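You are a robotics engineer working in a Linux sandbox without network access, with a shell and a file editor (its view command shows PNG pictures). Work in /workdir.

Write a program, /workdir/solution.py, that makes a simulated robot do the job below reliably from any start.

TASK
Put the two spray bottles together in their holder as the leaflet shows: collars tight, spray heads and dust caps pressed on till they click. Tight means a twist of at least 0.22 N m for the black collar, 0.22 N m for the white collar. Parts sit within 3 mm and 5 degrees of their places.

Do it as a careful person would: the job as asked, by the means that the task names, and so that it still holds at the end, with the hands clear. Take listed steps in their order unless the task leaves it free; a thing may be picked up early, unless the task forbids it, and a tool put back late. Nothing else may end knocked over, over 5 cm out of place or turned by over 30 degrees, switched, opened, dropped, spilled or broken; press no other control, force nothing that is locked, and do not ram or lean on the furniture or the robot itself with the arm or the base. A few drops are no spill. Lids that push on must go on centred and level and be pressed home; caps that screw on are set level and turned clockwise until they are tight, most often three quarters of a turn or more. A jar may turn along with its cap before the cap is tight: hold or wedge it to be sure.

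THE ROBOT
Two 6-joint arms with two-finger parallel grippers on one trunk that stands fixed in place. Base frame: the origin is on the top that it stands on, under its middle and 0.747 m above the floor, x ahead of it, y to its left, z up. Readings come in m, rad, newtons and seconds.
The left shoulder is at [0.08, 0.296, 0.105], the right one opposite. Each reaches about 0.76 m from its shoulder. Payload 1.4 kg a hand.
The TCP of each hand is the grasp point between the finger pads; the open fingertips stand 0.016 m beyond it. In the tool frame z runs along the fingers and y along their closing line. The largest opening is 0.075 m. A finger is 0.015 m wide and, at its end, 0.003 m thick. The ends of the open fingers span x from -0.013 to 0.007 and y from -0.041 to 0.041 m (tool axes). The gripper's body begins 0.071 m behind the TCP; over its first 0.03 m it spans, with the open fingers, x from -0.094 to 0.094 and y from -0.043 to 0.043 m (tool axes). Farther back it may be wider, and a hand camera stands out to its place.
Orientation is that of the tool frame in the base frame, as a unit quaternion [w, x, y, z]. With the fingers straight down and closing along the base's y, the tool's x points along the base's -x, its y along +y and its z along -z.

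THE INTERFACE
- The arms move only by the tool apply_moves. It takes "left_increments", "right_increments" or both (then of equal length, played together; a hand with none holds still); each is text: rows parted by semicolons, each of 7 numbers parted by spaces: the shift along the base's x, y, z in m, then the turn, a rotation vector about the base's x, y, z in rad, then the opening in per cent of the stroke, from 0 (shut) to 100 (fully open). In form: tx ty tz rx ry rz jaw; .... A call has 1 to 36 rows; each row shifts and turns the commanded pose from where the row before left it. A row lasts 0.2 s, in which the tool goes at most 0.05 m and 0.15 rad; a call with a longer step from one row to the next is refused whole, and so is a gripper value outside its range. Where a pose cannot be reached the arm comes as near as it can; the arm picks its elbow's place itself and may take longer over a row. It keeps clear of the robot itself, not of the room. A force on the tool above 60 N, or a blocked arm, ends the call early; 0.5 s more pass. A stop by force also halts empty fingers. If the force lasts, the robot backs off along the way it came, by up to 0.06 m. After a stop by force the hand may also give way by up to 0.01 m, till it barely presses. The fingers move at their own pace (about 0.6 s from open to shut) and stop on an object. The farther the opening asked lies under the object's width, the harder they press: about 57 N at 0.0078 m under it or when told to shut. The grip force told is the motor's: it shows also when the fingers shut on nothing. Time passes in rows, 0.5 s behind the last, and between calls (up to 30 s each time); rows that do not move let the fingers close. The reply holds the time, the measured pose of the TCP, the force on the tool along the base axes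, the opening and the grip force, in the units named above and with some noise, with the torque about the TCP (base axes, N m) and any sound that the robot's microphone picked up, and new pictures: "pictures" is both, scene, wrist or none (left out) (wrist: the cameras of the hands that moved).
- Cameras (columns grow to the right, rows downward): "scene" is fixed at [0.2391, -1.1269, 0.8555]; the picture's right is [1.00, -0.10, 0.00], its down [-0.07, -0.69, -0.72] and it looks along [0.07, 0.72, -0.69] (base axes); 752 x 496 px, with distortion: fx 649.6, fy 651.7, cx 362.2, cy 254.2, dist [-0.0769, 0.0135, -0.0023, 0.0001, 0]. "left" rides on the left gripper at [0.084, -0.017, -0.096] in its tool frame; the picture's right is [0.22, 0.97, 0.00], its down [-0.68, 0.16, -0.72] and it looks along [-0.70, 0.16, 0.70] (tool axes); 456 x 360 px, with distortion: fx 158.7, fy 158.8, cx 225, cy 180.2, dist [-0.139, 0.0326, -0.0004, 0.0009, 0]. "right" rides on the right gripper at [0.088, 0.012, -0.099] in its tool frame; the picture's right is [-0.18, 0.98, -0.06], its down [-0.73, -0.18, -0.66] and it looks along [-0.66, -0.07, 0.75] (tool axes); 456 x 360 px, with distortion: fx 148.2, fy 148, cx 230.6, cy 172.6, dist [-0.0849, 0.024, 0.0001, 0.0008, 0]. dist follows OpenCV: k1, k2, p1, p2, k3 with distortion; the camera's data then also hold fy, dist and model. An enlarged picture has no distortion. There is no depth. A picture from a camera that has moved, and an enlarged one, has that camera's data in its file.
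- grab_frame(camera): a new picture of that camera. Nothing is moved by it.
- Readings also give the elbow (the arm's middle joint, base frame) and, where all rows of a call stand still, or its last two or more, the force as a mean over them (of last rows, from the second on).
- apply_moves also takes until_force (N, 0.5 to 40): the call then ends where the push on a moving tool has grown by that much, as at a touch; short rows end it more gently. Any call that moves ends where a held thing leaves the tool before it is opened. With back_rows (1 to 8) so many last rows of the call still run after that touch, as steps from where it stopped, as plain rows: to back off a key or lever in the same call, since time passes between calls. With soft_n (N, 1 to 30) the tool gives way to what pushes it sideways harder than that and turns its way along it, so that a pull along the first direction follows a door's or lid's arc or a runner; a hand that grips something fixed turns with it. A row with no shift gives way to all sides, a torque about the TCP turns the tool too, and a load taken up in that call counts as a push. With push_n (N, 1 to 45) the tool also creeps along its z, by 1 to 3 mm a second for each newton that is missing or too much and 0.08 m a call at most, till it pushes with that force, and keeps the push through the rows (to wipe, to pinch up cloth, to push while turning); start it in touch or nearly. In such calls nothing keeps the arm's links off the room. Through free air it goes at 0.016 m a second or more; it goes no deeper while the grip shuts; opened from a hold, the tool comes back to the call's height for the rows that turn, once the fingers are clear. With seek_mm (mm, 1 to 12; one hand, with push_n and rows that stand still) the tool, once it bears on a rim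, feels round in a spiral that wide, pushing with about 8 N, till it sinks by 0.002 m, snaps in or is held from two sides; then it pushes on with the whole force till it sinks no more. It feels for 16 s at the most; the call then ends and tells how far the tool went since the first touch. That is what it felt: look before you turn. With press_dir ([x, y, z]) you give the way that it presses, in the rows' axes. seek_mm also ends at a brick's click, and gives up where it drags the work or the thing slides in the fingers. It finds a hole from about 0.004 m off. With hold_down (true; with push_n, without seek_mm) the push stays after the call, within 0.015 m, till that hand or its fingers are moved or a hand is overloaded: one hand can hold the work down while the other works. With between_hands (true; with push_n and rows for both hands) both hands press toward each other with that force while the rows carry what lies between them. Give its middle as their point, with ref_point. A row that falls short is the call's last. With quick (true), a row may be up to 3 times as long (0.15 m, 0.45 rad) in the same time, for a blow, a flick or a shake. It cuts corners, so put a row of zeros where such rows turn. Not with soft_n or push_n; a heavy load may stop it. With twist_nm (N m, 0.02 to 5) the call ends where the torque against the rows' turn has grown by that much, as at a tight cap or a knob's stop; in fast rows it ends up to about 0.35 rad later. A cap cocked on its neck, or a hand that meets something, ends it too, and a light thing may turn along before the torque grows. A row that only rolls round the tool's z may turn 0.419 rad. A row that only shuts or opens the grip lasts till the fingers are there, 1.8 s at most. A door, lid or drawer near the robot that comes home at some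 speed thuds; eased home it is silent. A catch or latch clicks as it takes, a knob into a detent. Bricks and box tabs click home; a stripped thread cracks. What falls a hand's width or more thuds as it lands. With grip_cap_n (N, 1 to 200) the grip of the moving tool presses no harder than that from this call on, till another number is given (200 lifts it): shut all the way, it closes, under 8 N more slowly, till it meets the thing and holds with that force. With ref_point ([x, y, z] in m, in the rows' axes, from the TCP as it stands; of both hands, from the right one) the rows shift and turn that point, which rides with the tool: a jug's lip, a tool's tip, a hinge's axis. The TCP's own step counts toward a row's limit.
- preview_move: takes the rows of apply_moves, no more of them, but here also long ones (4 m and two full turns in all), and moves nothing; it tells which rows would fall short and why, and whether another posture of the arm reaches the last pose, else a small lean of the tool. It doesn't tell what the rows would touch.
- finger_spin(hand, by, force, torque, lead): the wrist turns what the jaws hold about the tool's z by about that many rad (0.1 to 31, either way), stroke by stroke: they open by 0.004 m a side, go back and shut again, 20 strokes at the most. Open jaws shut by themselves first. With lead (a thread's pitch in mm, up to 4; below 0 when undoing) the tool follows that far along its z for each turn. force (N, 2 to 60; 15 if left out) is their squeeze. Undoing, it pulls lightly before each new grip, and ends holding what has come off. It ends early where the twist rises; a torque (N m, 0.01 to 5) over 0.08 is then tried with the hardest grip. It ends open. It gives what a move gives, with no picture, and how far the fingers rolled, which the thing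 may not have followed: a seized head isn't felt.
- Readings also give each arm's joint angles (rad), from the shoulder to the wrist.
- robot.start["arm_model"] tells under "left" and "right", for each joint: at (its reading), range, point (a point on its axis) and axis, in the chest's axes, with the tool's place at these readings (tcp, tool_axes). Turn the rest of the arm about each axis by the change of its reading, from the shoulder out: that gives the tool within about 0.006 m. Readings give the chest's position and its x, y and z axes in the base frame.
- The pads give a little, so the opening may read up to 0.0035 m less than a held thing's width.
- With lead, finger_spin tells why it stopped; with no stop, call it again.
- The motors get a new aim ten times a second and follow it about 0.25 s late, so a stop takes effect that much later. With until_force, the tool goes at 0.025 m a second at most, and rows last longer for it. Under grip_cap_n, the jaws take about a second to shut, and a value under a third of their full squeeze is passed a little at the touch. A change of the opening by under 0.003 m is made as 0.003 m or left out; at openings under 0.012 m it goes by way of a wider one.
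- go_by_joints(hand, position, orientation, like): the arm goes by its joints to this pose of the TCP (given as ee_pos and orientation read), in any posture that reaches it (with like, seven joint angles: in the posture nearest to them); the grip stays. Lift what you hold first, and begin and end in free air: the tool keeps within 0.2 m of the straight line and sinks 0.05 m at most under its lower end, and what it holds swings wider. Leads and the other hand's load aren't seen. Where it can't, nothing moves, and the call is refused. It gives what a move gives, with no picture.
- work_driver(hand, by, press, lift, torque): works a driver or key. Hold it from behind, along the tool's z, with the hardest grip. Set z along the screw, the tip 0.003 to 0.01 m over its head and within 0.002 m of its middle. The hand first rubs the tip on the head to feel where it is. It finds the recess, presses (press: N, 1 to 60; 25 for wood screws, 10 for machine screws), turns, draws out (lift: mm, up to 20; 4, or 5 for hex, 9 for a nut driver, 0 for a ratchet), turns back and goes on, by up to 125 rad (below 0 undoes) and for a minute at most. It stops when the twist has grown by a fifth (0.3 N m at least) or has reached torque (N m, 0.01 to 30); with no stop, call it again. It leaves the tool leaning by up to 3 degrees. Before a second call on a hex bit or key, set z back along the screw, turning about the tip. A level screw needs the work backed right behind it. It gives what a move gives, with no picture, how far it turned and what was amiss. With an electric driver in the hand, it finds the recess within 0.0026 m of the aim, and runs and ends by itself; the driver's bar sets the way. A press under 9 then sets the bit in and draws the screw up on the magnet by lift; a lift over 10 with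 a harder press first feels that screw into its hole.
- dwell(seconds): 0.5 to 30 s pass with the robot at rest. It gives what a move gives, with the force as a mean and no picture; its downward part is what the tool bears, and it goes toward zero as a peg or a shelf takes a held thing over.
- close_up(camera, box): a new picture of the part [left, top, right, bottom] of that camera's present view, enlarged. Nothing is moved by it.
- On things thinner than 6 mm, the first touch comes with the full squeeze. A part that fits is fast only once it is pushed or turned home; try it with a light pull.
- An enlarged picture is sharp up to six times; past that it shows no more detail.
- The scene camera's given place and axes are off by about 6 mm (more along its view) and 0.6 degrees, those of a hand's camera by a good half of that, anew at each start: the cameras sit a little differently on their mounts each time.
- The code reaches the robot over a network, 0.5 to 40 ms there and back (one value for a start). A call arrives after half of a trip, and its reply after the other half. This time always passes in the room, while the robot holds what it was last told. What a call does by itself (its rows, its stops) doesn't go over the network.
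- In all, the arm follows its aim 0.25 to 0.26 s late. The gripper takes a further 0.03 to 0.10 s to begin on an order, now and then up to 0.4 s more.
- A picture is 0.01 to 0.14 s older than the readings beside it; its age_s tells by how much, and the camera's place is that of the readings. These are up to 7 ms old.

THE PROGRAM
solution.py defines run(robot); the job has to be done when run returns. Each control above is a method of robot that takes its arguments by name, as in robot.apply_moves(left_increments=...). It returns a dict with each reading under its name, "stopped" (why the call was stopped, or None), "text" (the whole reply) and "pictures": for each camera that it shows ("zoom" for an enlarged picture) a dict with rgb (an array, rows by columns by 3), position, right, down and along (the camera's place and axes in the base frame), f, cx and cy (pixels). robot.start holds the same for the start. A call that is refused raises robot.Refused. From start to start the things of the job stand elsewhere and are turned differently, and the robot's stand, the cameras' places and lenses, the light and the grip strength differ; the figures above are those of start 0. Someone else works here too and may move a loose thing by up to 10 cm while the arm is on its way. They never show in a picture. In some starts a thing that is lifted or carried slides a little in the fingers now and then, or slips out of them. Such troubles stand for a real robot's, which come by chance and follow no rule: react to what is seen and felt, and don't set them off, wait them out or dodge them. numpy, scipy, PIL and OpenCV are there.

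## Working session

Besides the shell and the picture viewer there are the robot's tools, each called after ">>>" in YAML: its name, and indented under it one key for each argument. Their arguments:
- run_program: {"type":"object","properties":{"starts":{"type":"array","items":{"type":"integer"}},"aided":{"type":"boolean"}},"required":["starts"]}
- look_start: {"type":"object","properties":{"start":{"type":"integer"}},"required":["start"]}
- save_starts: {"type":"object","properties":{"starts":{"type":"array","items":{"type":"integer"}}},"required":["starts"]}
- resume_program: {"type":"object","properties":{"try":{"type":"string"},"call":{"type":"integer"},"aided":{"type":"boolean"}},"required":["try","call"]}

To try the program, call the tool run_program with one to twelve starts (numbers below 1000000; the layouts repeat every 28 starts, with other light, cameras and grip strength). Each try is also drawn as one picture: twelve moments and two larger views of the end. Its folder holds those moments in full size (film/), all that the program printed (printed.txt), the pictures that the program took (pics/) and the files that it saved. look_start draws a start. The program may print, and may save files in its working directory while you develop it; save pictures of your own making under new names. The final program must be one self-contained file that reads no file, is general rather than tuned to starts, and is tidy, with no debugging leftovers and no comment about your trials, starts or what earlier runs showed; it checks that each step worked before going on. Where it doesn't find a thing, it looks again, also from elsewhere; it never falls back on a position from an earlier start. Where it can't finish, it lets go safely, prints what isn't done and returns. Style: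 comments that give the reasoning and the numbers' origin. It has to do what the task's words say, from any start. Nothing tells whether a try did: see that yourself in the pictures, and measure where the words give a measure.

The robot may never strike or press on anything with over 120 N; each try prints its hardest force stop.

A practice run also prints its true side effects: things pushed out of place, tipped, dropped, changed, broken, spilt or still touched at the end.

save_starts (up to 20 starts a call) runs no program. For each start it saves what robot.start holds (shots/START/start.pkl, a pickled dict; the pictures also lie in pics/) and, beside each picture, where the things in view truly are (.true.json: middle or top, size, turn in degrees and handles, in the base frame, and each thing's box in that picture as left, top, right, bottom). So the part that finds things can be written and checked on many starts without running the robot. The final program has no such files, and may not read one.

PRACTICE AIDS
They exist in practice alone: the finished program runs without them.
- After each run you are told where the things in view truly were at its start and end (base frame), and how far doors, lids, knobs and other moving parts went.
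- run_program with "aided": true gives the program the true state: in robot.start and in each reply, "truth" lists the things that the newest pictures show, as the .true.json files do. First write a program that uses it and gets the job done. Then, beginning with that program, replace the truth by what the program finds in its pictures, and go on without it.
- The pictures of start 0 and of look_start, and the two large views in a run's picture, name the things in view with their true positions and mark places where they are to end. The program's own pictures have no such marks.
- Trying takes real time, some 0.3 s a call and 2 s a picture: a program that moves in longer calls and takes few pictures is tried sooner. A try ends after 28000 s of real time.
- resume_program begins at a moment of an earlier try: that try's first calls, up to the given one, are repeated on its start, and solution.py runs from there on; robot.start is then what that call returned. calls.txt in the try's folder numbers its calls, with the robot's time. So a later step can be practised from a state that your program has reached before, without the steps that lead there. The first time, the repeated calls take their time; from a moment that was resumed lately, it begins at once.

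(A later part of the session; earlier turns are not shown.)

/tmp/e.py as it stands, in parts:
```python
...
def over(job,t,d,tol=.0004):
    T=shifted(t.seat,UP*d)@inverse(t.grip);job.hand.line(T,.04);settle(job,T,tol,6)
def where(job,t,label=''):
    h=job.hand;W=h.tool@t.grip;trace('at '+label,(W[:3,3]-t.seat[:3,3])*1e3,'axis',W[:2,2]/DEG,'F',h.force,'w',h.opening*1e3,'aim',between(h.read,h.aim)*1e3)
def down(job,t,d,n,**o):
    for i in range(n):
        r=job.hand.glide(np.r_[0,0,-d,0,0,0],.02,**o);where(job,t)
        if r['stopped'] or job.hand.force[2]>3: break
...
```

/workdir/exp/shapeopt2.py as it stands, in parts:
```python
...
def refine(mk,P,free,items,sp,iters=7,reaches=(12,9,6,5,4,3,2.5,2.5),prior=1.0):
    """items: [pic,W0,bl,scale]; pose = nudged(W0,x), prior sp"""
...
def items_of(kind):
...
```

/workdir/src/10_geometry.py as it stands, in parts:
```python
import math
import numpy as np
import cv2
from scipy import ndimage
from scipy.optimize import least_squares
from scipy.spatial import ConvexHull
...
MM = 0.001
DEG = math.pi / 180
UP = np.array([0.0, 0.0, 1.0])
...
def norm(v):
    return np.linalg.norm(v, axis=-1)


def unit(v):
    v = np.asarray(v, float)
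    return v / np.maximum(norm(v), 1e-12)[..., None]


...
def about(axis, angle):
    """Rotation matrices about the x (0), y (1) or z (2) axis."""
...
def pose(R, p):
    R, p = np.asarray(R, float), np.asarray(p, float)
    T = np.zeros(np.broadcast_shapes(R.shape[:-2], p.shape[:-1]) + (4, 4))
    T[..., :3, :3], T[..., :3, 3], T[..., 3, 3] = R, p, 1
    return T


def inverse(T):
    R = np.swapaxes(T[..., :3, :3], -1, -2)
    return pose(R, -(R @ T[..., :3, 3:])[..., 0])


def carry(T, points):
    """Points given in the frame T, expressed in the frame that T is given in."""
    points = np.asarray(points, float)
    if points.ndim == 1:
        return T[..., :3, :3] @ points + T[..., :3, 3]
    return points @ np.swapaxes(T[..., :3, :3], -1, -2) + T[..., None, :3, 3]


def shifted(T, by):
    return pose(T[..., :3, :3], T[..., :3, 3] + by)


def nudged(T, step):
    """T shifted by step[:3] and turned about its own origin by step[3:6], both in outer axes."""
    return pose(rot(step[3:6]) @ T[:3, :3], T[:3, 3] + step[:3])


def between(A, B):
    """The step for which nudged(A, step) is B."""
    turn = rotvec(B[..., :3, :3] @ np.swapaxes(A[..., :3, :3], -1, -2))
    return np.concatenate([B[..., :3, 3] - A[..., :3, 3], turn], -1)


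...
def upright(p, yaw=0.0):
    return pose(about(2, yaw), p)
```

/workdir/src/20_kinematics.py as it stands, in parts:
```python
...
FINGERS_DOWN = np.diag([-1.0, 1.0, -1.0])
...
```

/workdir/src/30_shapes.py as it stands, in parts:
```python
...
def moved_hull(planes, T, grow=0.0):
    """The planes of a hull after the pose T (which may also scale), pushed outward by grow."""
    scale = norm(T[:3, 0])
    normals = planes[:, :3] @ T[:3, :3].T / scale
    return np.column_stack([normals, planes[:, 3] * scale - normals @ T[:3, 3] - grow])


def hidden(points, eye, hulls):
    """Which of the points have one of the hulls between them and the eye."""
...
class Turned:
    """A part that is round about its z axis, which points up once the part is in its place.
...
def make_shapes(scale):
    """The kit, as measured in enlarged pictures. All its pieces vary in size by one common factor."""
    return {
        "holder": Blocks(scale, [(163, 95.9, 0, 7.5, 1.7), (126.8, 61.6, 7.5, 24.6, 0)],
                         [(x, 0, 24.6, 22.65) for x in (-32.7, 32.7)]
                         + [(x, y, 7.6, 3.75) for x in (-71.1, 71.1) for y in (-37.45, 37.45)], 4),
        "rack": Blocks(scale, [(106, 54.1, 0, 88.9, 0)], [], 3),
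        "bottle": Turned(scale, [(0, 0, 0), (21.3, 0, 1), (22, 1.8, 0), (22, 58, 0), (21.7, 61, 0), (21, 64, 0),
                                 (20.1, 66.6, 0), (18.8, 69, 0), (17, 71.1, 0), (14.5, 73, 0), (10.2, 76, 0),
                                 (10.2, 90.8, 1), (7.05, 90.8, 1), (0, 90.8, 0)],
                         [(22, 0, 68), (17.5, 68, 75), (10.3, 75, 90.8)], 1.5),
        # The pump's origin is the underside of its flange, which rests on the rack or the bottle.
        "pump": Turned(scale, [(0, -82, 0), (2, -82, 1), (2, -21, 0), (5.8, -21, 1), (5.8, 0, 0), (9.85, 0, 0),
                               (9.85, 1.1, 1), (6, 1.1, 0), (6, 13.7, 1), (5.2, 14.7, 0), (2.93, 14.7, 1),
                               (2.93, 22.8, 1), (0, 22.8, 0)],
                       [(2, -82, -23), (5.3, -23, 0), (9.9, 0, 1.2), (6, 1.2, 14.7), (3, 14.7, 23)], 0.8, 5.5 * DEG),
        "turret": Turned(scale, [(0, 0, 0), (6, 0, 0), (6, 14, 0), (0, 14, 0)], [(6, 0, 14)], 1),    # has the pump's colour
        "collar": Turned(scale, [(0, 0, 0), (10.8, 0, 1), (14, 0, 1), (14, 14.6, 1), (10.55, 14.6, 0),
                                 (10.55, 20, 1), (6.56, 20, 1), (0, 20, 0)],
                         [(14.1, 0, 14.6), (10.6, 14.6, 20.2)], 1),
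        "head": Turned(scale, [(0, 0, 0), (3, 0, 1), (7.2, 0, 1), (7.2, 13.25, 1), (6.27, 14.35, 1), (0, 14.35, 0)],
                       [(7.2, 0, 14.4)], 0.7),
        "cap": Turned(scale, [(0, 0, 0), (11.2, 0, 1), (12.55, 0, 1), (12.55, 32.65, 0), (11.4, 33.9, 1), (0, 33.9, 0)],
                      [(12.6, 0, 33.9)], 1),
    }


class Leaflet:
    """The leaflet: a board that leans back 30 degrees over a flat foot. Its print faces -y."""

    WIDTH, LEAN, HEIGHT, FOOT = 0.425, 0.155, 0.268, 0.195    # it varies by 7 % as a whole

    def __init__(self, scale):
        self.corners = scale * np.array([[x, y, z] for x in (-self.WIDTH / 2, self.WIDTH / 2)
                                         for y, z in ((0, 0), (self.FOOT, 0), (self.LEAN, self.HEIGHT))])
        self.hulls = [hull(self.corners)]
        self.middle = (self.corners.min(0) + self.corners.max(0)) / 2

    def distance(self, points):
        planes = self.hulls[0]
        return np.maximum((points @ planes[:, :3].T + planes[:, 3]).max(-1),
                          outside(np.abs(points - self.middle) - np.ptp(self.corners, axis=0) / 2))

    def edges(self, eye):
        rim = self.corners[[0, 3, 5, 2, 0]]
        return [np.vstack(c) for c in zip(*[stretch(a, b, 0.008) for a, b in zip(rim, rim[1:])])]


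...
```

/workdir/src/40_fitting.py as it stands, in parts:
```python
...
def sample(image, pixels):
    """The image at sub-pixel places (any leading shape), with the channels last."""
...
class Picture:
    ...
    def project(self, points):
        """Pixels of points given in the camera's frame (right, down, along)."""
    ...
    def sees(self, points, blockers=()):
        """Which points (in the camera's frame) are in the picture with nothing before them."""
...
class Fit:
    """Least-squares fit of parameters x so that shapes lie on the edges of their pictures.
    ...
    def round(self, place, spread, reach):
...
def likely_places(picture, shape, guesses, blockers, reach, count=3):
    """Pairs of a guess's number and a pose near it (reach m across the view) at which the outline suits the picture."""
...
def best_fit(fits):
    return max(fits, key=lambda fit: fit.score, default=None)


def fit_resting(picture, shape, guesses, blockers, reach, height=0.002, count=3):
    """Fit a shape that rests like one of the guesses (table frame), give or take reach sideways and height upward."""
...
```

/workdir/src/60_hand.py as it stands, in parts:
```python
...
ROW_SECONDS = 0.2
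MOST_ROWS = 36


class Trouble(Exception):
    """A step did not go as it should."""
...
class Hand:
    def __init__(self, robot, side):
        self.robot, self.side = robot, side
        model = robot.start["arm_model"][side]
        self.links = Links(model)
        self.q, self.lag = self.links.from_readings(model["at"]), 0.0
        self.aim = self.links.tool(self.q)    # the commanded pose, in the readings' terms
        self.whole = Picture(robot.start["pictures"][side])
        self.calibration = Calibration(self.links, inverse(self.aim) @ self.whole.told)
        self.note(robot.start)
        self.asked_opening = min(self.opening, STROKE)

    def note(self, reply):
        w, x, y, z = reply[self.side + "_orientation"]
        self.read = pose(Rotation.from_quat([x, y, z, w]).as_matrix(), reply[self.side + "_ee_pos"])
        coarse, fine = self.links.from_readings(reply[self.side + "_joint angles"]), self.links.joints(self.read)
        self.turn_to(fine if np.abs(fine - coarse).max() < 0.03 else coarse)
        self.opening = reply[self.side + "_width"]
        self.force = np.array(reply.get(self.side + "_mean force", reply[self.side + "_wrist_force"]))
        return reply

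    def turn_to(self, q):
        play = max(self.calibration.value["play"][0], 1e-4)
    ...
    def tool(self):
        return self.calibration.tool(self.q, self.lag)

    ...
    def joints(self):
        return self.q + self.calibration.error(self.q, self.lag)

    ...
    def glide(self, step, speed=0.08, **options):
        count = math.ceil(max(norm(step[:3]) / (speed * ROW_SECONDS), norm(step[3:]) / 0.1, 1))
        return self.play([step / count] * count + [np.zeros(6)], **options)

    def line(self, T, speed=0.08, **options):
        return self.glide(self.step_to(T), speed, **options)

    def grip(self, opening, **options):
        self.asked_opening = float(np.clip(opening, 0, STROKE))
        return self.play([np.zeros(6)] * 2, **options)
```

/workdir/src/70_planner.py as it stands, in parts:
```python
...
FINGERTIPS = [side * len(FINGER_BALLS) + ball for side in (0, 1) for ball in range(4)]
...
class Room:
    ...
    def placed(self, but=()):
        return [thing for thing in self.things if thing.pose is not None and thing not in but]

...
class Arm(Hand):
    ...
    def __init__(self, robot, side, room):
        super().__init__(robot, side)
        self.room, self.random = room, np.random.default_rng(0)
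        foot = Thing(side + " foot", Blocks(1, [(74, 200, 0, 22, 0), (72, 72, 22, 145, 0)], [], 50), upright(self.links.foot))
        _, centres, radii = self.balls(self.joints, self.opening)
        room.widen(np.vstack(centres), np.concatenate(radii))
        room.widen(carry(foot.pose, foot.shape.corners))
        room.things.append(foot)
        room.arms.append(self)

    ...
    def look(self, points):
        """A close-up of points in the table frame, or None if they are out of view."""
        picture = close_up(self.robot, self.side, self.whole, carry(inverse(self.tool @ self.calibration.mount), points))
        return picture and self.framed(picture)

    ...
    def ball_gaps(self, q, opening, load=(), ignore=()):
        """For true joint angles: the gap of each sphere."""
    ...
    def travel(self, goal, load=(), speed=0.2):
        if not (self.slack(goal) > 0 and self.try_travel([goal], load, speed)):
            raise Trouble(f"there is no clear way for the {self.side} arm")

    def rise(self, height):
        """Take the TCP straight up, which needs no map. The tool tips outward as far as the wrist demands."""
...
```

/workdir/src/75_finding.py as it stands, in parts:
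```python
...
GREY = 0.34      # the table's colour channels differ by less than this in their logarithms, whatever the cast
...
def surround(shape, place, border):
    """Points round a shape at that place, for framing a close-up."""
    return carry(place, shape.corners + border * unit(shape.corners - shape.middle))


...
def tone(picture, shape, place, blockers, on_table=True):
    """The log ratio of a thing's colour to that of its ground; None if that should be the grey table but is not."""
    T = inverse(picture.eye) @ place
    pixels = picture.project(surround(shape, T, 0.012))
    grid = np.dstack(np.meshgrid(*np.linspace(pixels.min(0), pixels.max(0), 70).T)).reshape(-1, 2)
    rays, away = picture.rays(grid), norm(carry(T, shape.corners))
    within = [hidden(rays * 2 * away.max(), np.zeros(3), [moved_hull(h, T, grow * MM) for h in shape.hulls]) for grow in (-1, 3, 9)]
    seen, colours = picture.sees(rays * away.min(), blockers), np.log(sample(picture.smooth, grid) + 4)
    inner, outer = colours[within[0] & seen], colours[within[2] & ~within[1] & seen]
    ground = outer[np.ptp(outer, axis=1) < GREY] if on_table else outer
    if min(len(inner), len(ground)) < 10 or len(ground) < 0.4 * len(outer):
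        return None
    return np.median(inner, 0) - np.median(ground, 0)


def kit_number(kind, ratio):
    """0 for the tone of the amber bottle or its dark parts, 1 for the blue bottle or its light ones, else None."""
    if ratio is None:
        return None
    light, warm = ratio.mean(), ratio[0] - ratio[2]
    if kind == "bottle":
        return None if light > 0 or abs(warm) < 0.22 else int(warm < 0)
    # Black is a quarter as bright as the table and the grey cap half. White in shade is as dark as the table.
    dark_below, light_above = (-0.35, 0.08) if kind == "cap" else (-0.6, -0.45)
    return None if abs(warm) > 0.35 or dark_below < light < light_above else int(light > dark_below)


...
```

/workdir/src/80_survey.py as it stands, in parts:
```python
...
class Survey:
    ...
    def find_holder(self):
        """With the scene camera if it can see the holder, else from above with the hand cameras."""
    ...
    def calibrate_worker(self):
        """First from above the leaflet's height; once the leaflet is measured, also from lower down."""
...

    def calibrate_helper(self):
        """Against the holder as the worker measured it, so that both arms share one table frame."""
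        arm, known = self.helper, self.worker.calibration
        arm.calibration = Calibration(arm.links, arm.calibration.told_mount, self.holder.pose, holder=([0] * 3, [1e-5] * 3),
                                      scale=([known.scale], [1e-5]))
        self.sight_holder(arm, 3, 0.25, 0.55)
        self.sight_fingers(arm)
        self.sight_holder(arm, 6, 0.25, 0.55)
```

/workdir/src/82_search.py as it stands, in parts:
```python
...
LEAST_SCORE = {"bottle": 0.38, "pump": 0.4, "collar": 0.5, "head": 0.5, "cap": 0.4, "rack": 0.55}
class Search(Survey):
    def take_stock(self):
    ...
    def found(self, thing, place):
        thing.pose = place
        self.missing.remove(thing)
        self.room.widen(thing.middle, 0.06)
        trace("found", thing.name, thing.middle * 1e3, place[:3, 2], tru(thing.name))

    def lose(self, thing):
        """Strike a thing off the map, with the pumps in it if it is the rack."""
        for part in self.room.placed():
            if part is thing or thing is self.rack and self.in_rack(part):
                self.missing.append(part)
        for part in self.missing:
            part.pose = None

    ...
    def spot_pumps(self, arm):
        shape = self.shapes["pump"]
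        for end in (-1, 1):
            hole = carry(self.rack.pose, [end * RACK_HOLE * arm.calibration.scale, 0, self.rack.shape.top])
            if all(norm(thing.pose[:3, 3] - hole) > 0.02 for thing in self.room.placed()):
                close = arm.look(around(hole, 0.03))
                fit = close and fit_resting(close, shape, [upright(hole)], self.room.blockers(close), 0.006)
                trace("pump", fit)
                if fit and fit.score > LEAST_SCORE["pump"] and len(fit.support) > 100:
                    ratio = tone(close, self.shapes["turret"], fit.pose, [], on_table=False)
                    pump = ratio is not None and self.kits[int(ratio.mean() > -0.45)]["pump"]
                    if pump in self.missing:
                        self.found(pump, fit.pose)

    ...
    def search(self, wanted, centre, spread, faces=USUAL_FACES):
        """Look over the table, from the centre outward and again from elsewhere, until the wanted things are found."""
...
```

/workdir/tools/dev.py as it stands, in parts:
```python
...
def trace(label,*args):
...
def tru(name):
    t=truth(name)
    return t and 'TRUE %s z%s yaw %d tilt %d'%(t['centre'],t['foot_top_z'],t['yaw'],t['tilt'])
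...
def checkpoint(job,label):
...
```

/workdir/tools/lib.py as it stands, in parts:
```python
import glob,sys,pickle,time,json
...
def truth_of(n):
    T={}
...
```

View /tmp/m.png

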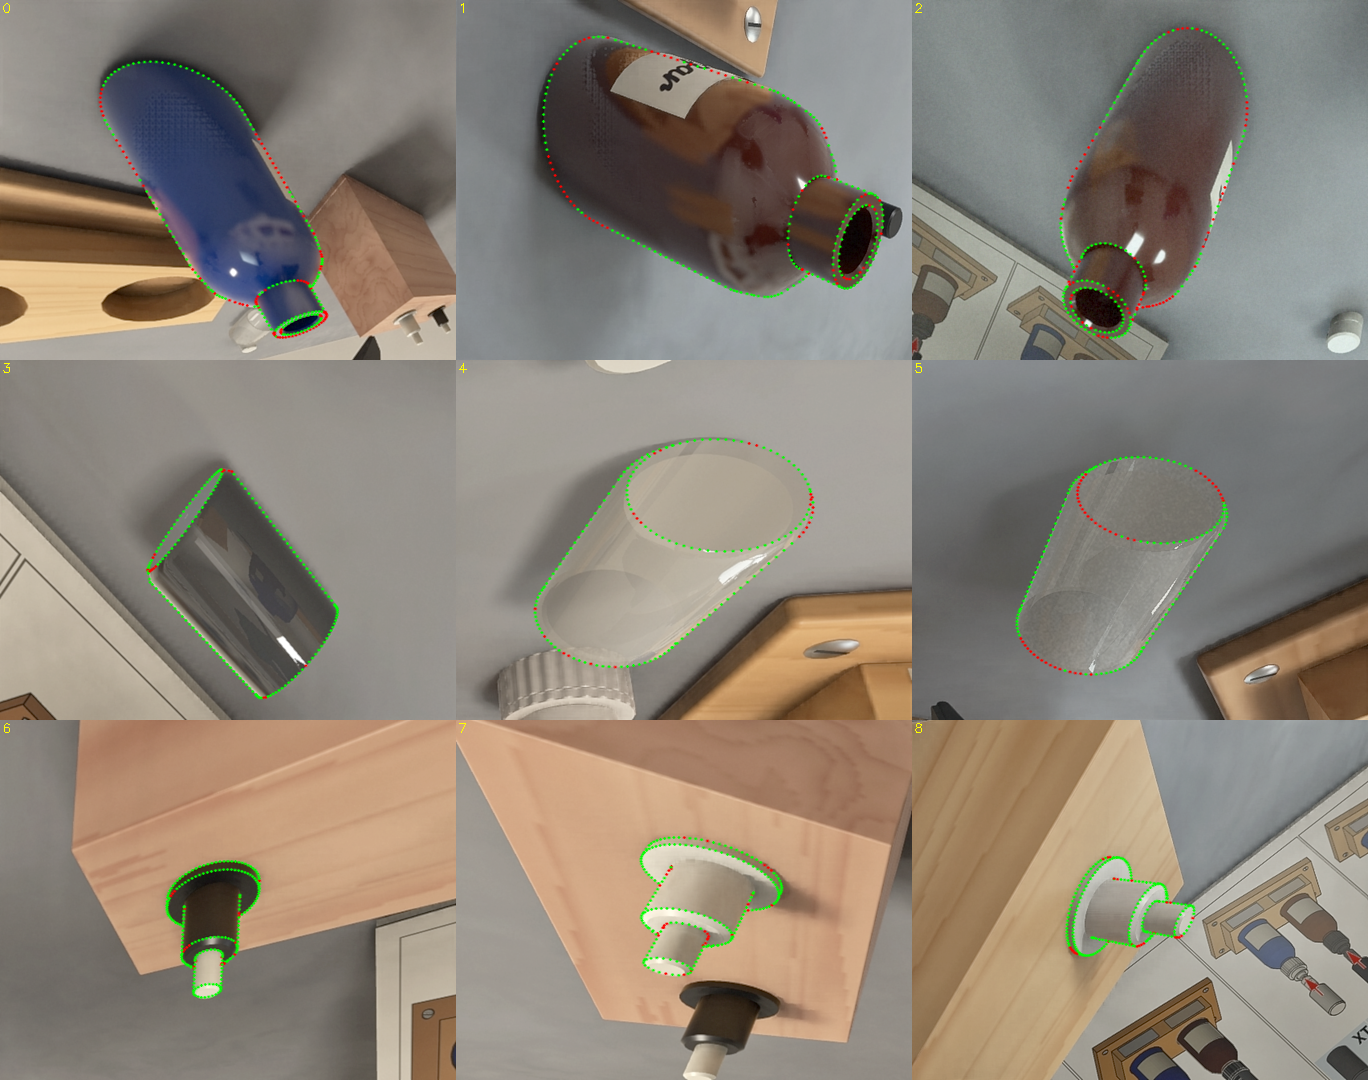

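```bash
cd /workdir && python - <<'E'
import re
s=open('src/30_shapes.py').read()
a=s.index('        "bottle": Turned(');b=s.index('    }\n\n\nclass Leaflet')
s=s[:a]+'''        "bottle": Turned(scale, [(0, 0, 0), (19.5, 0, 0), (21.8, 2, 0), (21.8, 58, 0), (21.45, 61, 0), (20.8, 64, 0),
                                 (20, 66.6, 0), (18.4, 69, 0), (16.5, 71.1, 0), (14.4, 73, 0), (10.05, 76.3, 1),
                                 (10.05, 90, 1), (7.85, 90, 1), (0, 90, 0)],
                         [(21.9, 0, 68), (17.5, 68, 75), (10.1, 75, 90)], 1.5),
        # The pump's origin is the underside of its flange, which rests on the rack or the bottle.
        "pump": Turned(scale, [(0, -81.5, 0), (2, -81.5, 1), (2, -20.5, 0), (5.8, -20.5, 1), (5.8, 0, 0), (9.75, 0, 0),
                               (9.75, 1.9, 1), (5.9, 1.9, 0), (5.9, 14.35, 1), (4.95, 15.35, 0), (2.9, 15.35, 1),
                               (2.9, 23.35, 1), (0, 23.35, 0)],
                       [(2, -81.5, -22), (5.8, -22, 0), (9.8, 0, 1.9), (5.9, 1.9, 15.4), (2.9, 15.4, 23.4)], 0.8, 5.5 * DEG),
        "turret": Turned(scale, [(0, 0, 0), (6, 0, 0), (6, 14, 0), (0, 14, 0)], [(6, 0, 14)], 1),    # has the pump's colour
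        "collar": Turned(scale, [(0, 0, 0), (10.8, 0, 1), (13.8, 0, 1), (13.7, 14.25, 1), (10.4, 14.25, 0),
                                 (10.4, 19.55, 1), (6.4, 19.55, 1), (0, 19.55, 0)],
                         [(14, 0, 14.3), (10.5, 14.3, 20)], 1),
        "head": Turned(scale, [(0, 0, 0), (3, 0, 1), (7.2, 0, 1), (7.2, 13.25, 1), (6.27, 14.35, 1), (0, 14.35, 0)],
                       [(7.2, 0, 14.4)], 0.7),
        "cap": Turned(scale, [(0, 0, 0), (11.3, 0, 1), (12.45, 0, 1), (12.45, 32.1, 0), (11.3, 33.6, 1), (0, 33.6, 0)],
                      [(12.5, 0, 33.6)], 1),
'''+s[b:]
open('src/30_shapes.py','w').write(s)
E
cat > /tmp/a.py <<'E'
exec(open('/workdir/exp/shapeopt2.py').read())
def mk(P,s):
    R,z1,r1,zt=P
    return Turned(s,[(0,0,0),(3,0,1),(R,0,1),(R,z1,1),(r1,zt,1),(0,zt,0)],[(7.2,0,14.4)],.7)
P,F=refine(mk,[7.2,13.25,6.27,14.35],list(range(4)),items_of('head'),[.01,.01,.0002,1e-4,1e-4,1e-4],iters=7)
def tones(picture, shape, place, blockers):
    T = inverse(picture.eye) @ place
    pixels = picture.project(surround(shape, T, 0.012))
    grid = np.dstack(np.meshgrid(*np.linspace(pixels.min(0), pixels.max(0), 70).T)).reshape(-1, 2)
    rays, away = picture.rays(grid), norm(carry(T, shape.corners))
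    within = [hidden(rays * 2 * away.max(), np.zeros(3), [moved_hull(h, T, grow * MM) for h in shape.hulls]) for grow in (-1, 3, 9)]
    seen, colours = picture.sees(rays * away.min(), blockers), np.log(sample(picture.smooth, grid) + 4)
    inner, outer = colours[within[0] & seen], colours[within[2] & ~within[1] & seen]
    ground = outer[np.ptp(outer, axis=1) < GREY]
    return np.percentile(inner.mean(1),[10,25,50])-np.median(ground.mean(1))
R={};SH={}
for n,name,s,p,bl,W,sc,*_ in V:
    k=name.split()[1]
    if k in('head','collar','cap'):
        if s not in SH: SH[s]=make_shapes(s)
        R.setdefault(name,[]).append(tones(p,SH[s][k],W,bl))
for k,v in R.items(): print(k);print(np.array(v).T)
E
python /tmp/a.py
```

```text
0.804 [ 7.2  13.22  6.36 14.24]
0.697 [ 7.19 13.14  6.27 14.13]
sd [0.02 0.05 0.02 0.05]
z [ 0.  -0.   0.  -0.2 -0.1  0.1  0.1  0.   0.   0.  -0. ] 
sc [0.8  0.69 0.73 0.71 0.68 0.66 0.66 0.68 0.66 0.67 0.73]
black collar
[[-2.99 -2.52 -2.57 -2.7  -2.5  -2.4  -2.67 -2.82 -2.16]
 [-2.53 -2.09 -2.1  -2.43 -2.23 -1.8  -2.23 -2.13 -1.71]
 [-2.21 -1.78 -1.61 -2.12 -1.96 -1.72 -2.03 -1.9  -1.62]]
black head
[[-2.44 -1.94 -1.83 -1.79 -1.66 -1.55]
 [-2.25 -1.89 -1.79 -1.74 -1.58 -1.51]
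 [-2.02 -1.37 -1.42 -1.56 -1.43 -1.47]]
grey cap
[[-0.96 -0.97 -1.09 -1.05 -1.26 -1.17 -1.45 -0.95 -1.51]
 [-0.89 -0.91 -0.91 -0.93 -1.21 -1.03 -1.4  -0.85 -1.47]
 [-0.7  -0.8  -0.79 -0.74 -1.09 -0.91 -1.22 -0.63 -1.09]]
white collar
[[-0.05 -0.72 -0.69 -0.71 -0.53 -2.13  0.02 -0.71 -0.69 -0.82 -0.45 -0.95]
 [ 0.21 -0.57 -0.51 -0.55 -0.03 -0.39  0.21 -0.29 -0.51 -0.68 -0.28 -0.24]
 [ 0.33 -0.36 -0.24 -0.37  0.2   0.15  0.28  0.13 -0.32 -0.51 -0.11  0.01]]
white head
[[-2.34 -2.17 -2.4   0.13 -0.1  -0.81 -0.7  -0.41]
 [-2.17 -2.07 -2.27  0.16  0.06 -0.74 -0.55 -0.38]
 [-1.96 -1.91 -1.81  0.2   0.22 -0.64 -0.41 -0.14]]
clear cap
[[-0.07  0.36 -0.14 -0.05  0.15  0.16 -0.06  0.17  0.12]
 [ 0.06  0.43 -0.02  0.    0.2   0.19 -0.    0.32  0.27]
 [ 0.17  0.48  0.03  0.08  0.35  0.23  0.1   0.41  0.38]]
```

```bash
cd /workdir && python - <<'E'
def sub(f,a,b):
    s=open(f).read();assert s.count(a)==1,(f,a,s.count(a));open(f,'w').write(s.replace(a,b))
sub('src/30_shapes.py','(7.2, 13.25, 1), (6.27, 14.35, 1), (0, 14.35, 0)','(7.2, 13.15, 1), (6.27, 14.15, 1), (0, 14.15, 0)')
sub('src/30_shapes.py','[(7.2, 0, 14.4)]','[(7.2, 0, 14.2)]')
sub('src/75_finding.py','    return np.median(inner, 0) - np.median(ground, 0)','    return np.percentile(inner, 25, axis=0) - np.median(ground, 0)    # its darker side, as glare makes even black look light')
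sub('src/75_finding.py','''    # Black is a quarter as bright as the table and the grey cap half. White in shade is as dark as the table.
    dark_below, light_above = (-0.35, 0.08) if kind == "cap" else (-0.6, -0.45)''','''    # Black is under a quarter as bright as the table and the grey cap under half. White in shade is half as bright.
    dark_below, light_above = (-0.5, -0.15) if kind == "cap" else (-1.05, -0.9)''')
s=open('src/80_survey.py').read();open('src/80_survey.py','w').write(s[:s.index('    def calibrate_helper')].rstrip()+'\n\n\n')
sub('src/82_search.py','self.kits[int(ratio.mean() > -0.45)]','self.kits[int(ratio.mean() > -0.8)]')
sub('src/82_search.py','''        thing.pose = place
        self.missing.remove(thing)''','''        for kit in self.kits:
            for part in kit.values():
                if part.pose is not None and norm(part.middle - carry(place, thing.shape.middle)) < 0.008:
                    self.lose(part)    # two things cannot be in one place; the later sighting counts
        thing.pose = place
        self.missing.remove(thing)''')
sub('src/70_planner.py','[(74, 200, 0, 22, 0), (72, 72, 22, 145, 0)]','[(80, 206, 0, 22, 0), (72, 72, 22, 145, 0)]')
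sub('src/60_hand.py','''        self.note(robot.start)
''','''        self.bias, self.clicked = np.zeros(6), False
        self.note(robot.start)
''')
sub('src/60_hand.py','''        return reply

    def turn_to''','''        self.clicked |= bool(re.search(r"heard.*(snap|click)", reply.get("text", "")))
        return reply

    def turn_to''')
sub('src/60_hand.py','''    def grip(self''','''    def pursue(self, T, speed=0.05, upward=0.7):
        """Go to T and learn by how much friction and load keep the tool off its aim; returns that miss.

        upward: the share of the miss in height that is learnt; none, where something may be in the way.
        """
        reply = self.line(nudged(T, self.bias), speed)
        if reply["stopped"]:
            raise Trouble(f"the arm was stopped ({reply['stopped']})")
        miss = between(self.tool, T)
        self.bias = np.clip(self.bias + miss * [0.7, 0.7, upward, 0.4, 0.4, 0.4], -MOST_BIAS, MOST_BIAS)
        return miss

    def settle(self, T, within=0.5 * MM, speed=0.05):
        self.bias = np.zeros(6)
        for _ in range(6):
            if norm(self.pursue(T, speed)[:3]) < within:
                break

    def relax(self):
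        """Take the aim back to where the tool is, so that it does not spring when it lets go."""
        self.glide(between(self.aim, self.read))

    def leverage(self, q, point):
        """For true joint angles: how a point fixed to the tool moves with each joint, a row per joint."""
        tools = self.links.tool(q[..., None, :] + np.vstack([np.zeros(6), 1e-5 * np.eye(6)]))
        places = carry(tools, point)
        return (places[..., 1:, :] - places[..., :1, :]) / 1e-5

    def bearing_down(self, T, force, point):
        """The joint angles to aim for, so that the tool at T pushes straight down through that point of its own.

        Aiming the tool itself lower would not do: the soft wrist would turn that into a sideways shove.
        """
        q = self.calibration.joints(T)
        return q - force * self.leverage(q, point)[..., 2] / STIFFNESS

    def grip(self''')
sub('src/60_hand.py','MOST_ROWS = 36\n','''MOST_ROWS = 36
STIFFNESS = np.array([80, 80, 80, 10, 10, 10])     # N m per rad, from the force read when a joint is off its aim
MOST_BIAS = np.array([0.003] * 3 + [0.02] * 3)     # friction explains no more; beyond it something is in the way
''')
sub('src/10_geometry.py','import math\n','import math\nimport re\nfrom collections import namedtuple\n\n')
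E
cat > src/85_handling.py <<'E'
# ---------------------------------------------------------------------------------------------
# Picking parts up and setting them down. The fingers always close across a part's axis. The tool
# may stand at any bearing round that axis, but its tilt to the axis stays as it was picked.
# ---------------------------------------------------------------------------------------------

# height: where on its axis a part is held. floor: how low on it the fingertips may come. width: its
# thickness there. squeeze: N. lift: how far above its seat it is clear of what it goes into or over.
Hold = namedtuple("Hold", "height floor width squeeze lift")
HOLDS = {"bottle": Hold(0.050, 0.030, 0.0436, 35, 0.026), "pump": Hold(0.0105, 0.0032, 0.0118, 20, 0.090),
         "collar": Hold(0.009, 0.0018, 0.0276, 25, 0.034), "head": Hold(0.009, 0.0018, 0.0144, 20, 0.014),
         "cap": Hold(0.021, 0.010, 0.0249, 20, 0.036)}
FINGERTIP = 0.016                           # beyond the TCP
PADS = upright([0, 0, 0.009])               # where they touch a part, in the tool frame
TILTS = np.arange(-175, 181, 5) * DEG       # positive with the camera towards the part's lower end
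BEARINGS = np.arange(0, 360, 10) * DEG
GRASP_TURNS = about(2, BEARINGS) @ about(1, -TILTS[:, None]) @ FINGERS_DOWN


def drawn_back(T, distance):
    """Tool poses moved away from the work, half along the fingers and half upward."""
    return shifted(T, distance * unit(UP - T[..., :3, 2]))


class Handling(Search):
    held = None     # the part in the worker's hand
    grip = None     # its pose in the tool frame
    seat = None     # the pose it is being taken to

    @property
    def held_pose(self):
        return self.worker.tool @ self.grip

    def load(self):
        balls = self.held.shape.balls()
        return [np.column_stack([carry(self.grip, balls[:, :3]), balls[:, 3]])]

    def standoff(self, part):
        return part.shape.top - HOLDS[part.kind].height + 0.025

    def measure(self, part, reach, height=0.001):
        """Fit a standing part anew in a close-up, within reach of where it is thought to be. The picture, or None."""
        points = surround(part.shape, part.pose, reach + 0.004)
        picture = self.worker.look(points[points[:, 2] > part.pose[2, 3] - 0.03 - reach])
        if picture is None:
            return None
        blockers = self.room.blockers(picture, [part])
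        if self.held:
            blockers += [moved_hull(h, inverse(picture.eye) @ self.held_pose) for h in self.held.shape.hulls]
        fit = fit_resting(picture, part.shape, [part.pose], blockers, reach, height)
        trace("see " + part.name, *([fit, fit.x * 1e3, fit.pose[:3, 3] * 1e3] if fit else []))
        if not fit or fit.score < LEAST_SCORE[part.kind] - 0.05 or len(fit.support) < 50:
            return None
        part.pose = fit.pose
        return picture

    def measure_held(self):
        """Fit the held part in the hand camera's picture, for it may have slid or turned between the pads."""
        arm, part = self.worker, self.held
        if abs(arm.opening + 0.001 - HOLDS[part.kind].width * arm.calibration.scale) > 0.0025:
            raise Trouble(f"the fingers are not on the {part.name}")
        picture = arm.look(surround(part.shape, self.held_pose, 0.012))
        to_camera, blockers = inverse(arm.calibration.mount), self.room.blockers(picture)
        from_pads = inverse(PADS) @ self.grip

        def place(x):
            return [to_camera @ nudged(PADS, x) @ from_pads]

        def fitted(spread, start):
            return Fit([(picture, part.shape, blockers)], place, spread, start, (12, 8, 4, 2.5))

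        guesses = [place([0, 0, 0, 0, tilt, 0])[0] for tilt in np.linspace(-0.3, 0.3, 21)]
        starts = [between(PADS, arm.calibration.mount @ T @ inverse(from_pads))
                  for _, T in likely_places(picture, part.shape, guesses, blockers, 0.01)]
        slid = best_fit(fitted([0.005, 0.001, 0.005, 0.02, 0.2, 0.02], start) for start in [None] + starts)
        # One camera tells distance poorly, so if the part has hardly moved, what was known of it still counts.
        fit = slid if norm(slid.x[:3]) > 0.002 else fitted([0.0006, 0.001, 0.0006, 0.01, 0.04, 0.01], slid.x)
        trace("held " + part.name, fit, fit.x * 1e3, "loose", slid.x * 1e3, "w", arm.opening * 1e3)
        if fit.score < LEAST_SCORE[part.kind] - 0.1:
            raise Trouble(f"the {part.name} is not seen in the hand")
        self.grip = nudged(PADS, fit.x) @ from_pads

    def awkwardness(self, stations, opening):
        """A cost for having the tool at each of these stacks of poses in turn; infinite where that cannot be."""
        arm, first = self.worker, stations[0]
        cost = np.where((np.abs(first[..., 2, 1]) < 0.2) & (first[..., 2, 2] < 0.05), 0.0, np.inf)    # level jaws, from above
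        for T in stations:
            open_ = np.isfinite(cost)
            q = arm.calibration.joints(T[open_])
            slack, gaps = arm.slack(q), arm.ball_gaps(np.nan_to_num(q), opening)
            gaps[:, FINGERTIPS] += 0.003    # they have to come close to what the part rests on
            strain = (3 * np.maximum(0.25 - slack, 0) + 0.1 * np.abs(q[:, 5]) + 0.3 * (q[:, 4] - math.pi / 2) ** 2
                      + 30 * norm(np.maximum(0.015 - gaps, 0)))
            cost[open_] += np.where((slack > 0.04) & (gaps.min(-1) > 0.004), strain / len(stations), np.inf)
        return cost

    def plan(self, part, seats, twist=0):
        """The best grasp (tool pose in the part's frame) and seat (turned about its axis to suit), or None.

        twist: by how many steps of bearing the tool must be able to turn clockwise at the seat.
        """
        arm, hold, rest = self.worker, HOLDS[part.kind], part.pose
        point, opening = UP * hold.height, hold.width + 0.018

        def overhang(turns, height):
            """How far the 13 mm wide fingertips may reach past the held point, with a surface that far below it."""
            usable = (np.abs(turns[..., 2, 1]) < 0.2) & (turns[..., 2, 2] < -0.3)
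            return np.where(usable, (height - 0.0065 * np.abs(turns[..., 2, 0])) / np.maximum(-turns[..., 2, 2], 0.3), 1).min(1)

        past = np.minimum(overhang(GRASP_TURNS, hold.height - hold.floor), 0.008)
        for T in (rest, seats[0]):
            past = np.minimum(past, overhang(T[:3, :3] @ GRASP_TURNS, carry(T, point)[2] - 0.0018))
        grasps = pose(GRASP_TURNS, point - GRASP_TURNS[..., 2] * (FINGERTIP - past)[:, None, None])
        part.pose, T = None, rest @ grasps
        picking = self.awkwardness([T, drawn_back(T, self.standoff(part)), shifted(T, UP * hold.lift)], opening)
        eyes = carry(T, arm.calibration.mount[:3, 3]).reshape(-1, 3)
        blockers = [moved_hull(h, thing.pose, 0.003) for thing in self.room.placed() for h in thing.shape.hulls]
        picking += 1.5 * hidden(eyes, carry(rest, point), blockers).reshape(picking.shape)
        choices = []
        for seat in seats:
            T = seat @ grasps
            placing = self.awkwardness([T, drawn_back(T, self.standoff(part)), shifted(T, UP * hold.lift)], opening - 0.008)
            placing = np.mean([np.roll(placing, step, 1) for step in range(twist + 1)], 0)
            total = picking.min(1) + placing.min(1) + 0.5 * np.abs(TILTS) + np.where(past > 0.0025, -60 * past, np.inf)
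            tilt = total.argmin()
            at_rest, at_seat = picking[tilt].argmin(), placing[tilt].argmin()
            trace("plan " + part.name, (TILTS[np.isfinite(total)] / DEG).round().astype(int), "->", TILTS[tilt] / DEG, total[tilt])
            choices.append((total[tilt], grasps[tilt, at_rest], seat @ upright([0, 0, 0], BEARINGS[at_seat] - BEARINGS[at_rest])))
        part.pose = rest
        cost, grasp, seat = min(choices, key=lambda choice: choice[0])
        return (grasp, seat) if np.isfinite(cost) else None

    def pick(self, part, grasp, seat):
        arm, hold, planned = self.worker, HOLDS[part.kind], part.pose
        arm.asked_opening = hold.width + 0.018
        arm.travel(arm.calibration.joints(drawn_back(planned @ grasp, self.standoff(part))))
        for reach, distance in ((0.012, 0.014), (0.005, 0)):
            if not self.measure(part, reach):
                raise Trouble(f"the {part.name} is not where it was")
            arm.settle(drawn_back(part.pose @ grasp, distance), 0.0007 + 0.1 * distance)
        self.held, self.grip, self.seat, part.pose = part, inverse(arm.tool) @ part.pose, seat, None
        self.grip[1, 3] -= carry(self.grip, UP * hold.height)[1]    # the jaws centre it
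        arm.grip(0, grip_cap_n=hold.squeeze)
        self.measure_held()
        arm.pursue(shifted(arm.tool, UP * max(hold.lift, 0.03)))

    def bring(self):
        """Carry the held part to just over its seat, and measure it there."""
        arm, above = self.worker, shifted(self.seat, UP * HOLDS[self.held.kind].lift)
        arm.travel(arm.calibration.joints(above @ inverse(self.grip)), self.load(), 0.15)
        self.measure_held()

    def lower(self):
        """Take the held part straight down to its seat. Returns how far above it the part came to rest."""
        arm, height = self.worker, HOLDS[self.held.kind].lift
        T = self.seat @ inverse(self.grip)
        arm.settle(shifted(T, UP * height))
        while height > -0.004:
            height -= np.clip(height / 5, 0.0015, 0.01)
            miss = arm.pursue(shifted(T, UP * height), upward=0)
            left = height - miss[2]
            trace("lower", height * 1e3, miss * 1e3, arm.force)
            if left < 0.0006 or miss[2] < -0.0035:
                break
        return left

    def release(self):
        arm, part = self.worker, self.held
        part.pose, self.held = self.seat, None
        arm.relax()
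        arm.grip(arm.opening + 0.011)
        arm.pursue(drawn_back(arm.tool, self.standoff(part)))


E
cat > exp/t1.py <<'E'
def put(S,part,base,rise,twist=0):
    seat=lambda:upright(base.pose[:3,3]+UP*rise*S.worker.calibration.scale) if isinstance(base,Thing) else upright(base+UP*rise*S.worker.calibration.scale)
    for i in range(4):
        try:
            if part.pose is None: S.missing.append(part) if part not in S.missing else 0;S.search([part],c,.08)
            c=part.middle;S.pick(part,*S.plan(part,[seat()],twist));break
        except Trouble as t:
            trace('TROUBLE',t,tru(part.name));S.held=None;S.worker.grip(.06);S.worker.rise(.12);S.lose(S.rack if part.kind=='pump' else part);part.pose=None
    S.bring()
    if isinstance(base,Thing): S.measure(base,.004);S.seat[:3,3]=seat()[:3,3]
    trace('LEFT',part.name,S.lower()*1e3)
@guarded
def run(robot):
    S=Handling(robot);S.find_holder();S.calibrate_worker();a=S.worker
    S.take_stock();S.holder_pictures=[];checkpoint(S,'stock')
    for k,s in zip(S.kits,S.sockets): put(S,k['bottle'],s,.0075);S.release();S.measure(k['bottle'],.004,.003);trace(tru(k['bottle'].name))
    for k in S.kits: put(S,k['pump'],k['bottle'],.090);S.release();S.measure(k['pump'],.004,.003);trace(tru(k['pump'].name))
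    checkpoint(S,'pumps')
    k=S.kits[0];put(S,k['collar'],k['bottle'],.087,6);checkpoint(S,'collar')
E
python tools/build.py exp/t1.py
```

```text
(no output)
```

>>> run_program:
  starts: [8,24,3]
  aided: true

```text
start 8: the program ran to its end; ended at 281 s after 274 calls; force stops 0; side effects: mist vinegar collar is still touched; picture: runs/026_start8/film.png
truly, at the start (base frame, m): amber glass bottle middle [0.29, -0.251, 0.036], turned 67.0 degrees; black spray pump middle [0.544, -0.414, 0.051], turned 13.0 degrees; blue glass bottle middle [0.431, -0.306, 0.036], turned 78.0 degrees; white spray pump middle [0.499, -0.378, 0.051], turned 38.0 degrees; black collar middle [0.238, -0.326, 0.001], turned 161.0 degrees; black spray head middle [0.255, -0.428, -0.002], turned -52.0 degrees; grey dust cap middle [0.479, -0.213, 0.003], turned -29.0 degrees; white collar middle [0.434, -0.438, 0.001], turned 13.0 degrees; white spray head middle [0.382, -0.544, -0.002], turned 159.0 degrees; clear dust cap middle [0.399, -0.492, 0.003], turned -132.0 degrees; pump rack middle [0.521, -0.396, 0.035], turned -39.0 degrees; leaflet middle [0.495, -0.061, 0.123], turned -31.0 degrees
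truly, at the end (base frame, m): amber glass bottle middle [0.328, -0.34, 0.044], turned 48.0 degrees; black spray pump middle [0.327, -0.339, 0.061], turned 13.0 degrees; blue glass bottle middle [0.381, -0.378, 0.044], turned 69.0 degrees; white spray pump middle [0.382, -0.378, 0.061], turned 39.0 degrees; black collar middle [0.328, -0.339, 0.097], turned 130.0 degrees; black spray head middle [0.255, -0.428, -0.002], turned -52.0 degrees; grey dust cap middle [0.479, -0.213, 0.003], turned -29.0 degrees; white collar middle [0.434, -0.438, 0.001], turned 13.0 degrees; white spray head middle [0.382, -0.544, -0.002], turned 159.0 degrees; clear dust cap middle [0.399, -0.492, 0.003], turned -132.0 degrees; pump rack middle [0.521, -0.396, 0.035], turned -38.0 degrees; leaflet middle [0.495, -0.061, 0.123], turned -31.0 degrees

start 24: the program ran to its end; ended at 144 s after 151 calls; force stops 0; side effects: none; picture: runs/026_start24/film.png
truly, at the start (base frame, m): amber glass bottle middle [0.219, -0.195, 0.038], turned -91.0 degrees; black spray pump middle [0.267, -0.365, 0.053], turned -141.0 degrees; blue glass bottle middle [0.035, -0.152, 0.038], turned -60.0 degrees; white spray pump middle [0.251, -0.308, 0.053], turned -16.0 degrees; black collar middle [0.067, -0.603, 0.002], turned 75.0 degrees; black spray head middle [0.239, -0.025, -0.001], turned 18.0 degrees; grey dust cap middle [0.147, -0.554, 0.004], turned -83.0 degrees; white collar middle [-0.055, -0.516, 0.002], turned 118.0 degrees; white spray head middle [0.05, -0.068, -0.001], turned 2.0 degrees; clear dust cap middle [0.171, -0.372, 0.004], turned -134.0 degrees; pump rack middle [0.259, -0.337, 0.037], turned -74.0 degrees; leaflet middle [0.47, -0.203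, 0.116], turned -104.0 degrees
truly, at the end (base frame, m): amber glass bottle middle [0.141, -0.18, 0.046], turned -81.0 degrees; black spray pump middle [0.267, -0.365, 0.053], turned -141.0 degrees; blue glass bottle middle [0.035, -0.152, 0.038], turned -60.0 degrees; white spray pump middle [0.251, -0.308, 0.053], turned -16.0 degrees; black collar middle [0.067, -0.603, 0.002], turned 75.0 degrees; black spray head middle [0.239, -0.025, -0.001], turned 18.0 degrees; grey dust cap middle [0.147, -0.554, 0.004], turned -83.0 degrees; white collar middle [-0.055, -0.516, 0.002], turned 118.0 degrees; white spray head middle [0.05, -0.068, -0.001], turned 2.0 degrees; clear dust cap middle [0.171, -0.372, 0.004], turned -134.0 degrees; pump rack middle [0.259, -0.337, 0.037], turned -74.0 degrees; leaflet middle [0.47, -0.203, 0.116], turned -104.0 degrees

start 3: the program ran to its end; ended at 327 s after 341 calls; force stops 0; side effects: mist vinegar collar is still touched; picture: runs/026_start3/film.png
truly, at the start (base frame, m): amber glass bottle middle [0.329, 0.358, 0.039], turned 59.0 degrees; black spray pump middle [0.124, 0.14, 0.054], turned 94.0 degrees; blue glass bottle middle [0.556, 0.395, 0.039], turned 95.0 degrees; white spray pump middle [0.158, 0.186, 0.054], turned -53.0 degrees; black collar middle [0.375, 0.465, 0.004], turned -169.0 degrees; black spray head middle [0.006, 0.166, 0.002], turned -7.0 degrees; grey dust cap middle [0.269, 0.08, 0.007], turned -35.0 degrees; white collar middle [0.236, 0.38, 0.004], turned -67.0 degrees; white spray head middle [0.276, 0.455, 0.002], turned 153.0 degrees; clear dust cap middle [0.059, 0.072, 0.007], turned 34.0 degrees; leaflet middle [0.526, 0.056, 0.128], turned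 -139.0 degrees; pump rack middle [0.141, 0.163, 0.038], turned -126.0 degrees
truly, at the end (base frame, m): amber glass bottle middle [0.286, 0.296, 0.047], turned 49.0 degrees; black spray pump middle [0.286, 0.297, 0.063], turned 164.0 degrees; blue glass bottle middle [0.239, 0.25, 0.047], turned 104.0 degrees; white spray pump middle [0.24, 0.249, 0.063], turned -32.0 degrees; black collar middle [0.286, 0.296, 0.104], turned -169.0 degrees; black spray head middle [0.006, 0.166, 0.002], turned -7.0 degrees; grey dust cap middle [0.269, 0.08, 0.007], turned -35.0 degrees; white collar middle [0.236, 0.38, 0.004], turned -67.0 degrees; white spray head middle [0.276, 0.455, 0.002], turned 153.0 degrees; clear dust cap middle [0.059, 0.072, 0.007], turned 34.0 degrees; pump rack middle [0.142, 0.163, 0.038], turned -126.0 degrees; leaflet middle [0.526, 0.056, 0.128], turned -139.0 degrees
```

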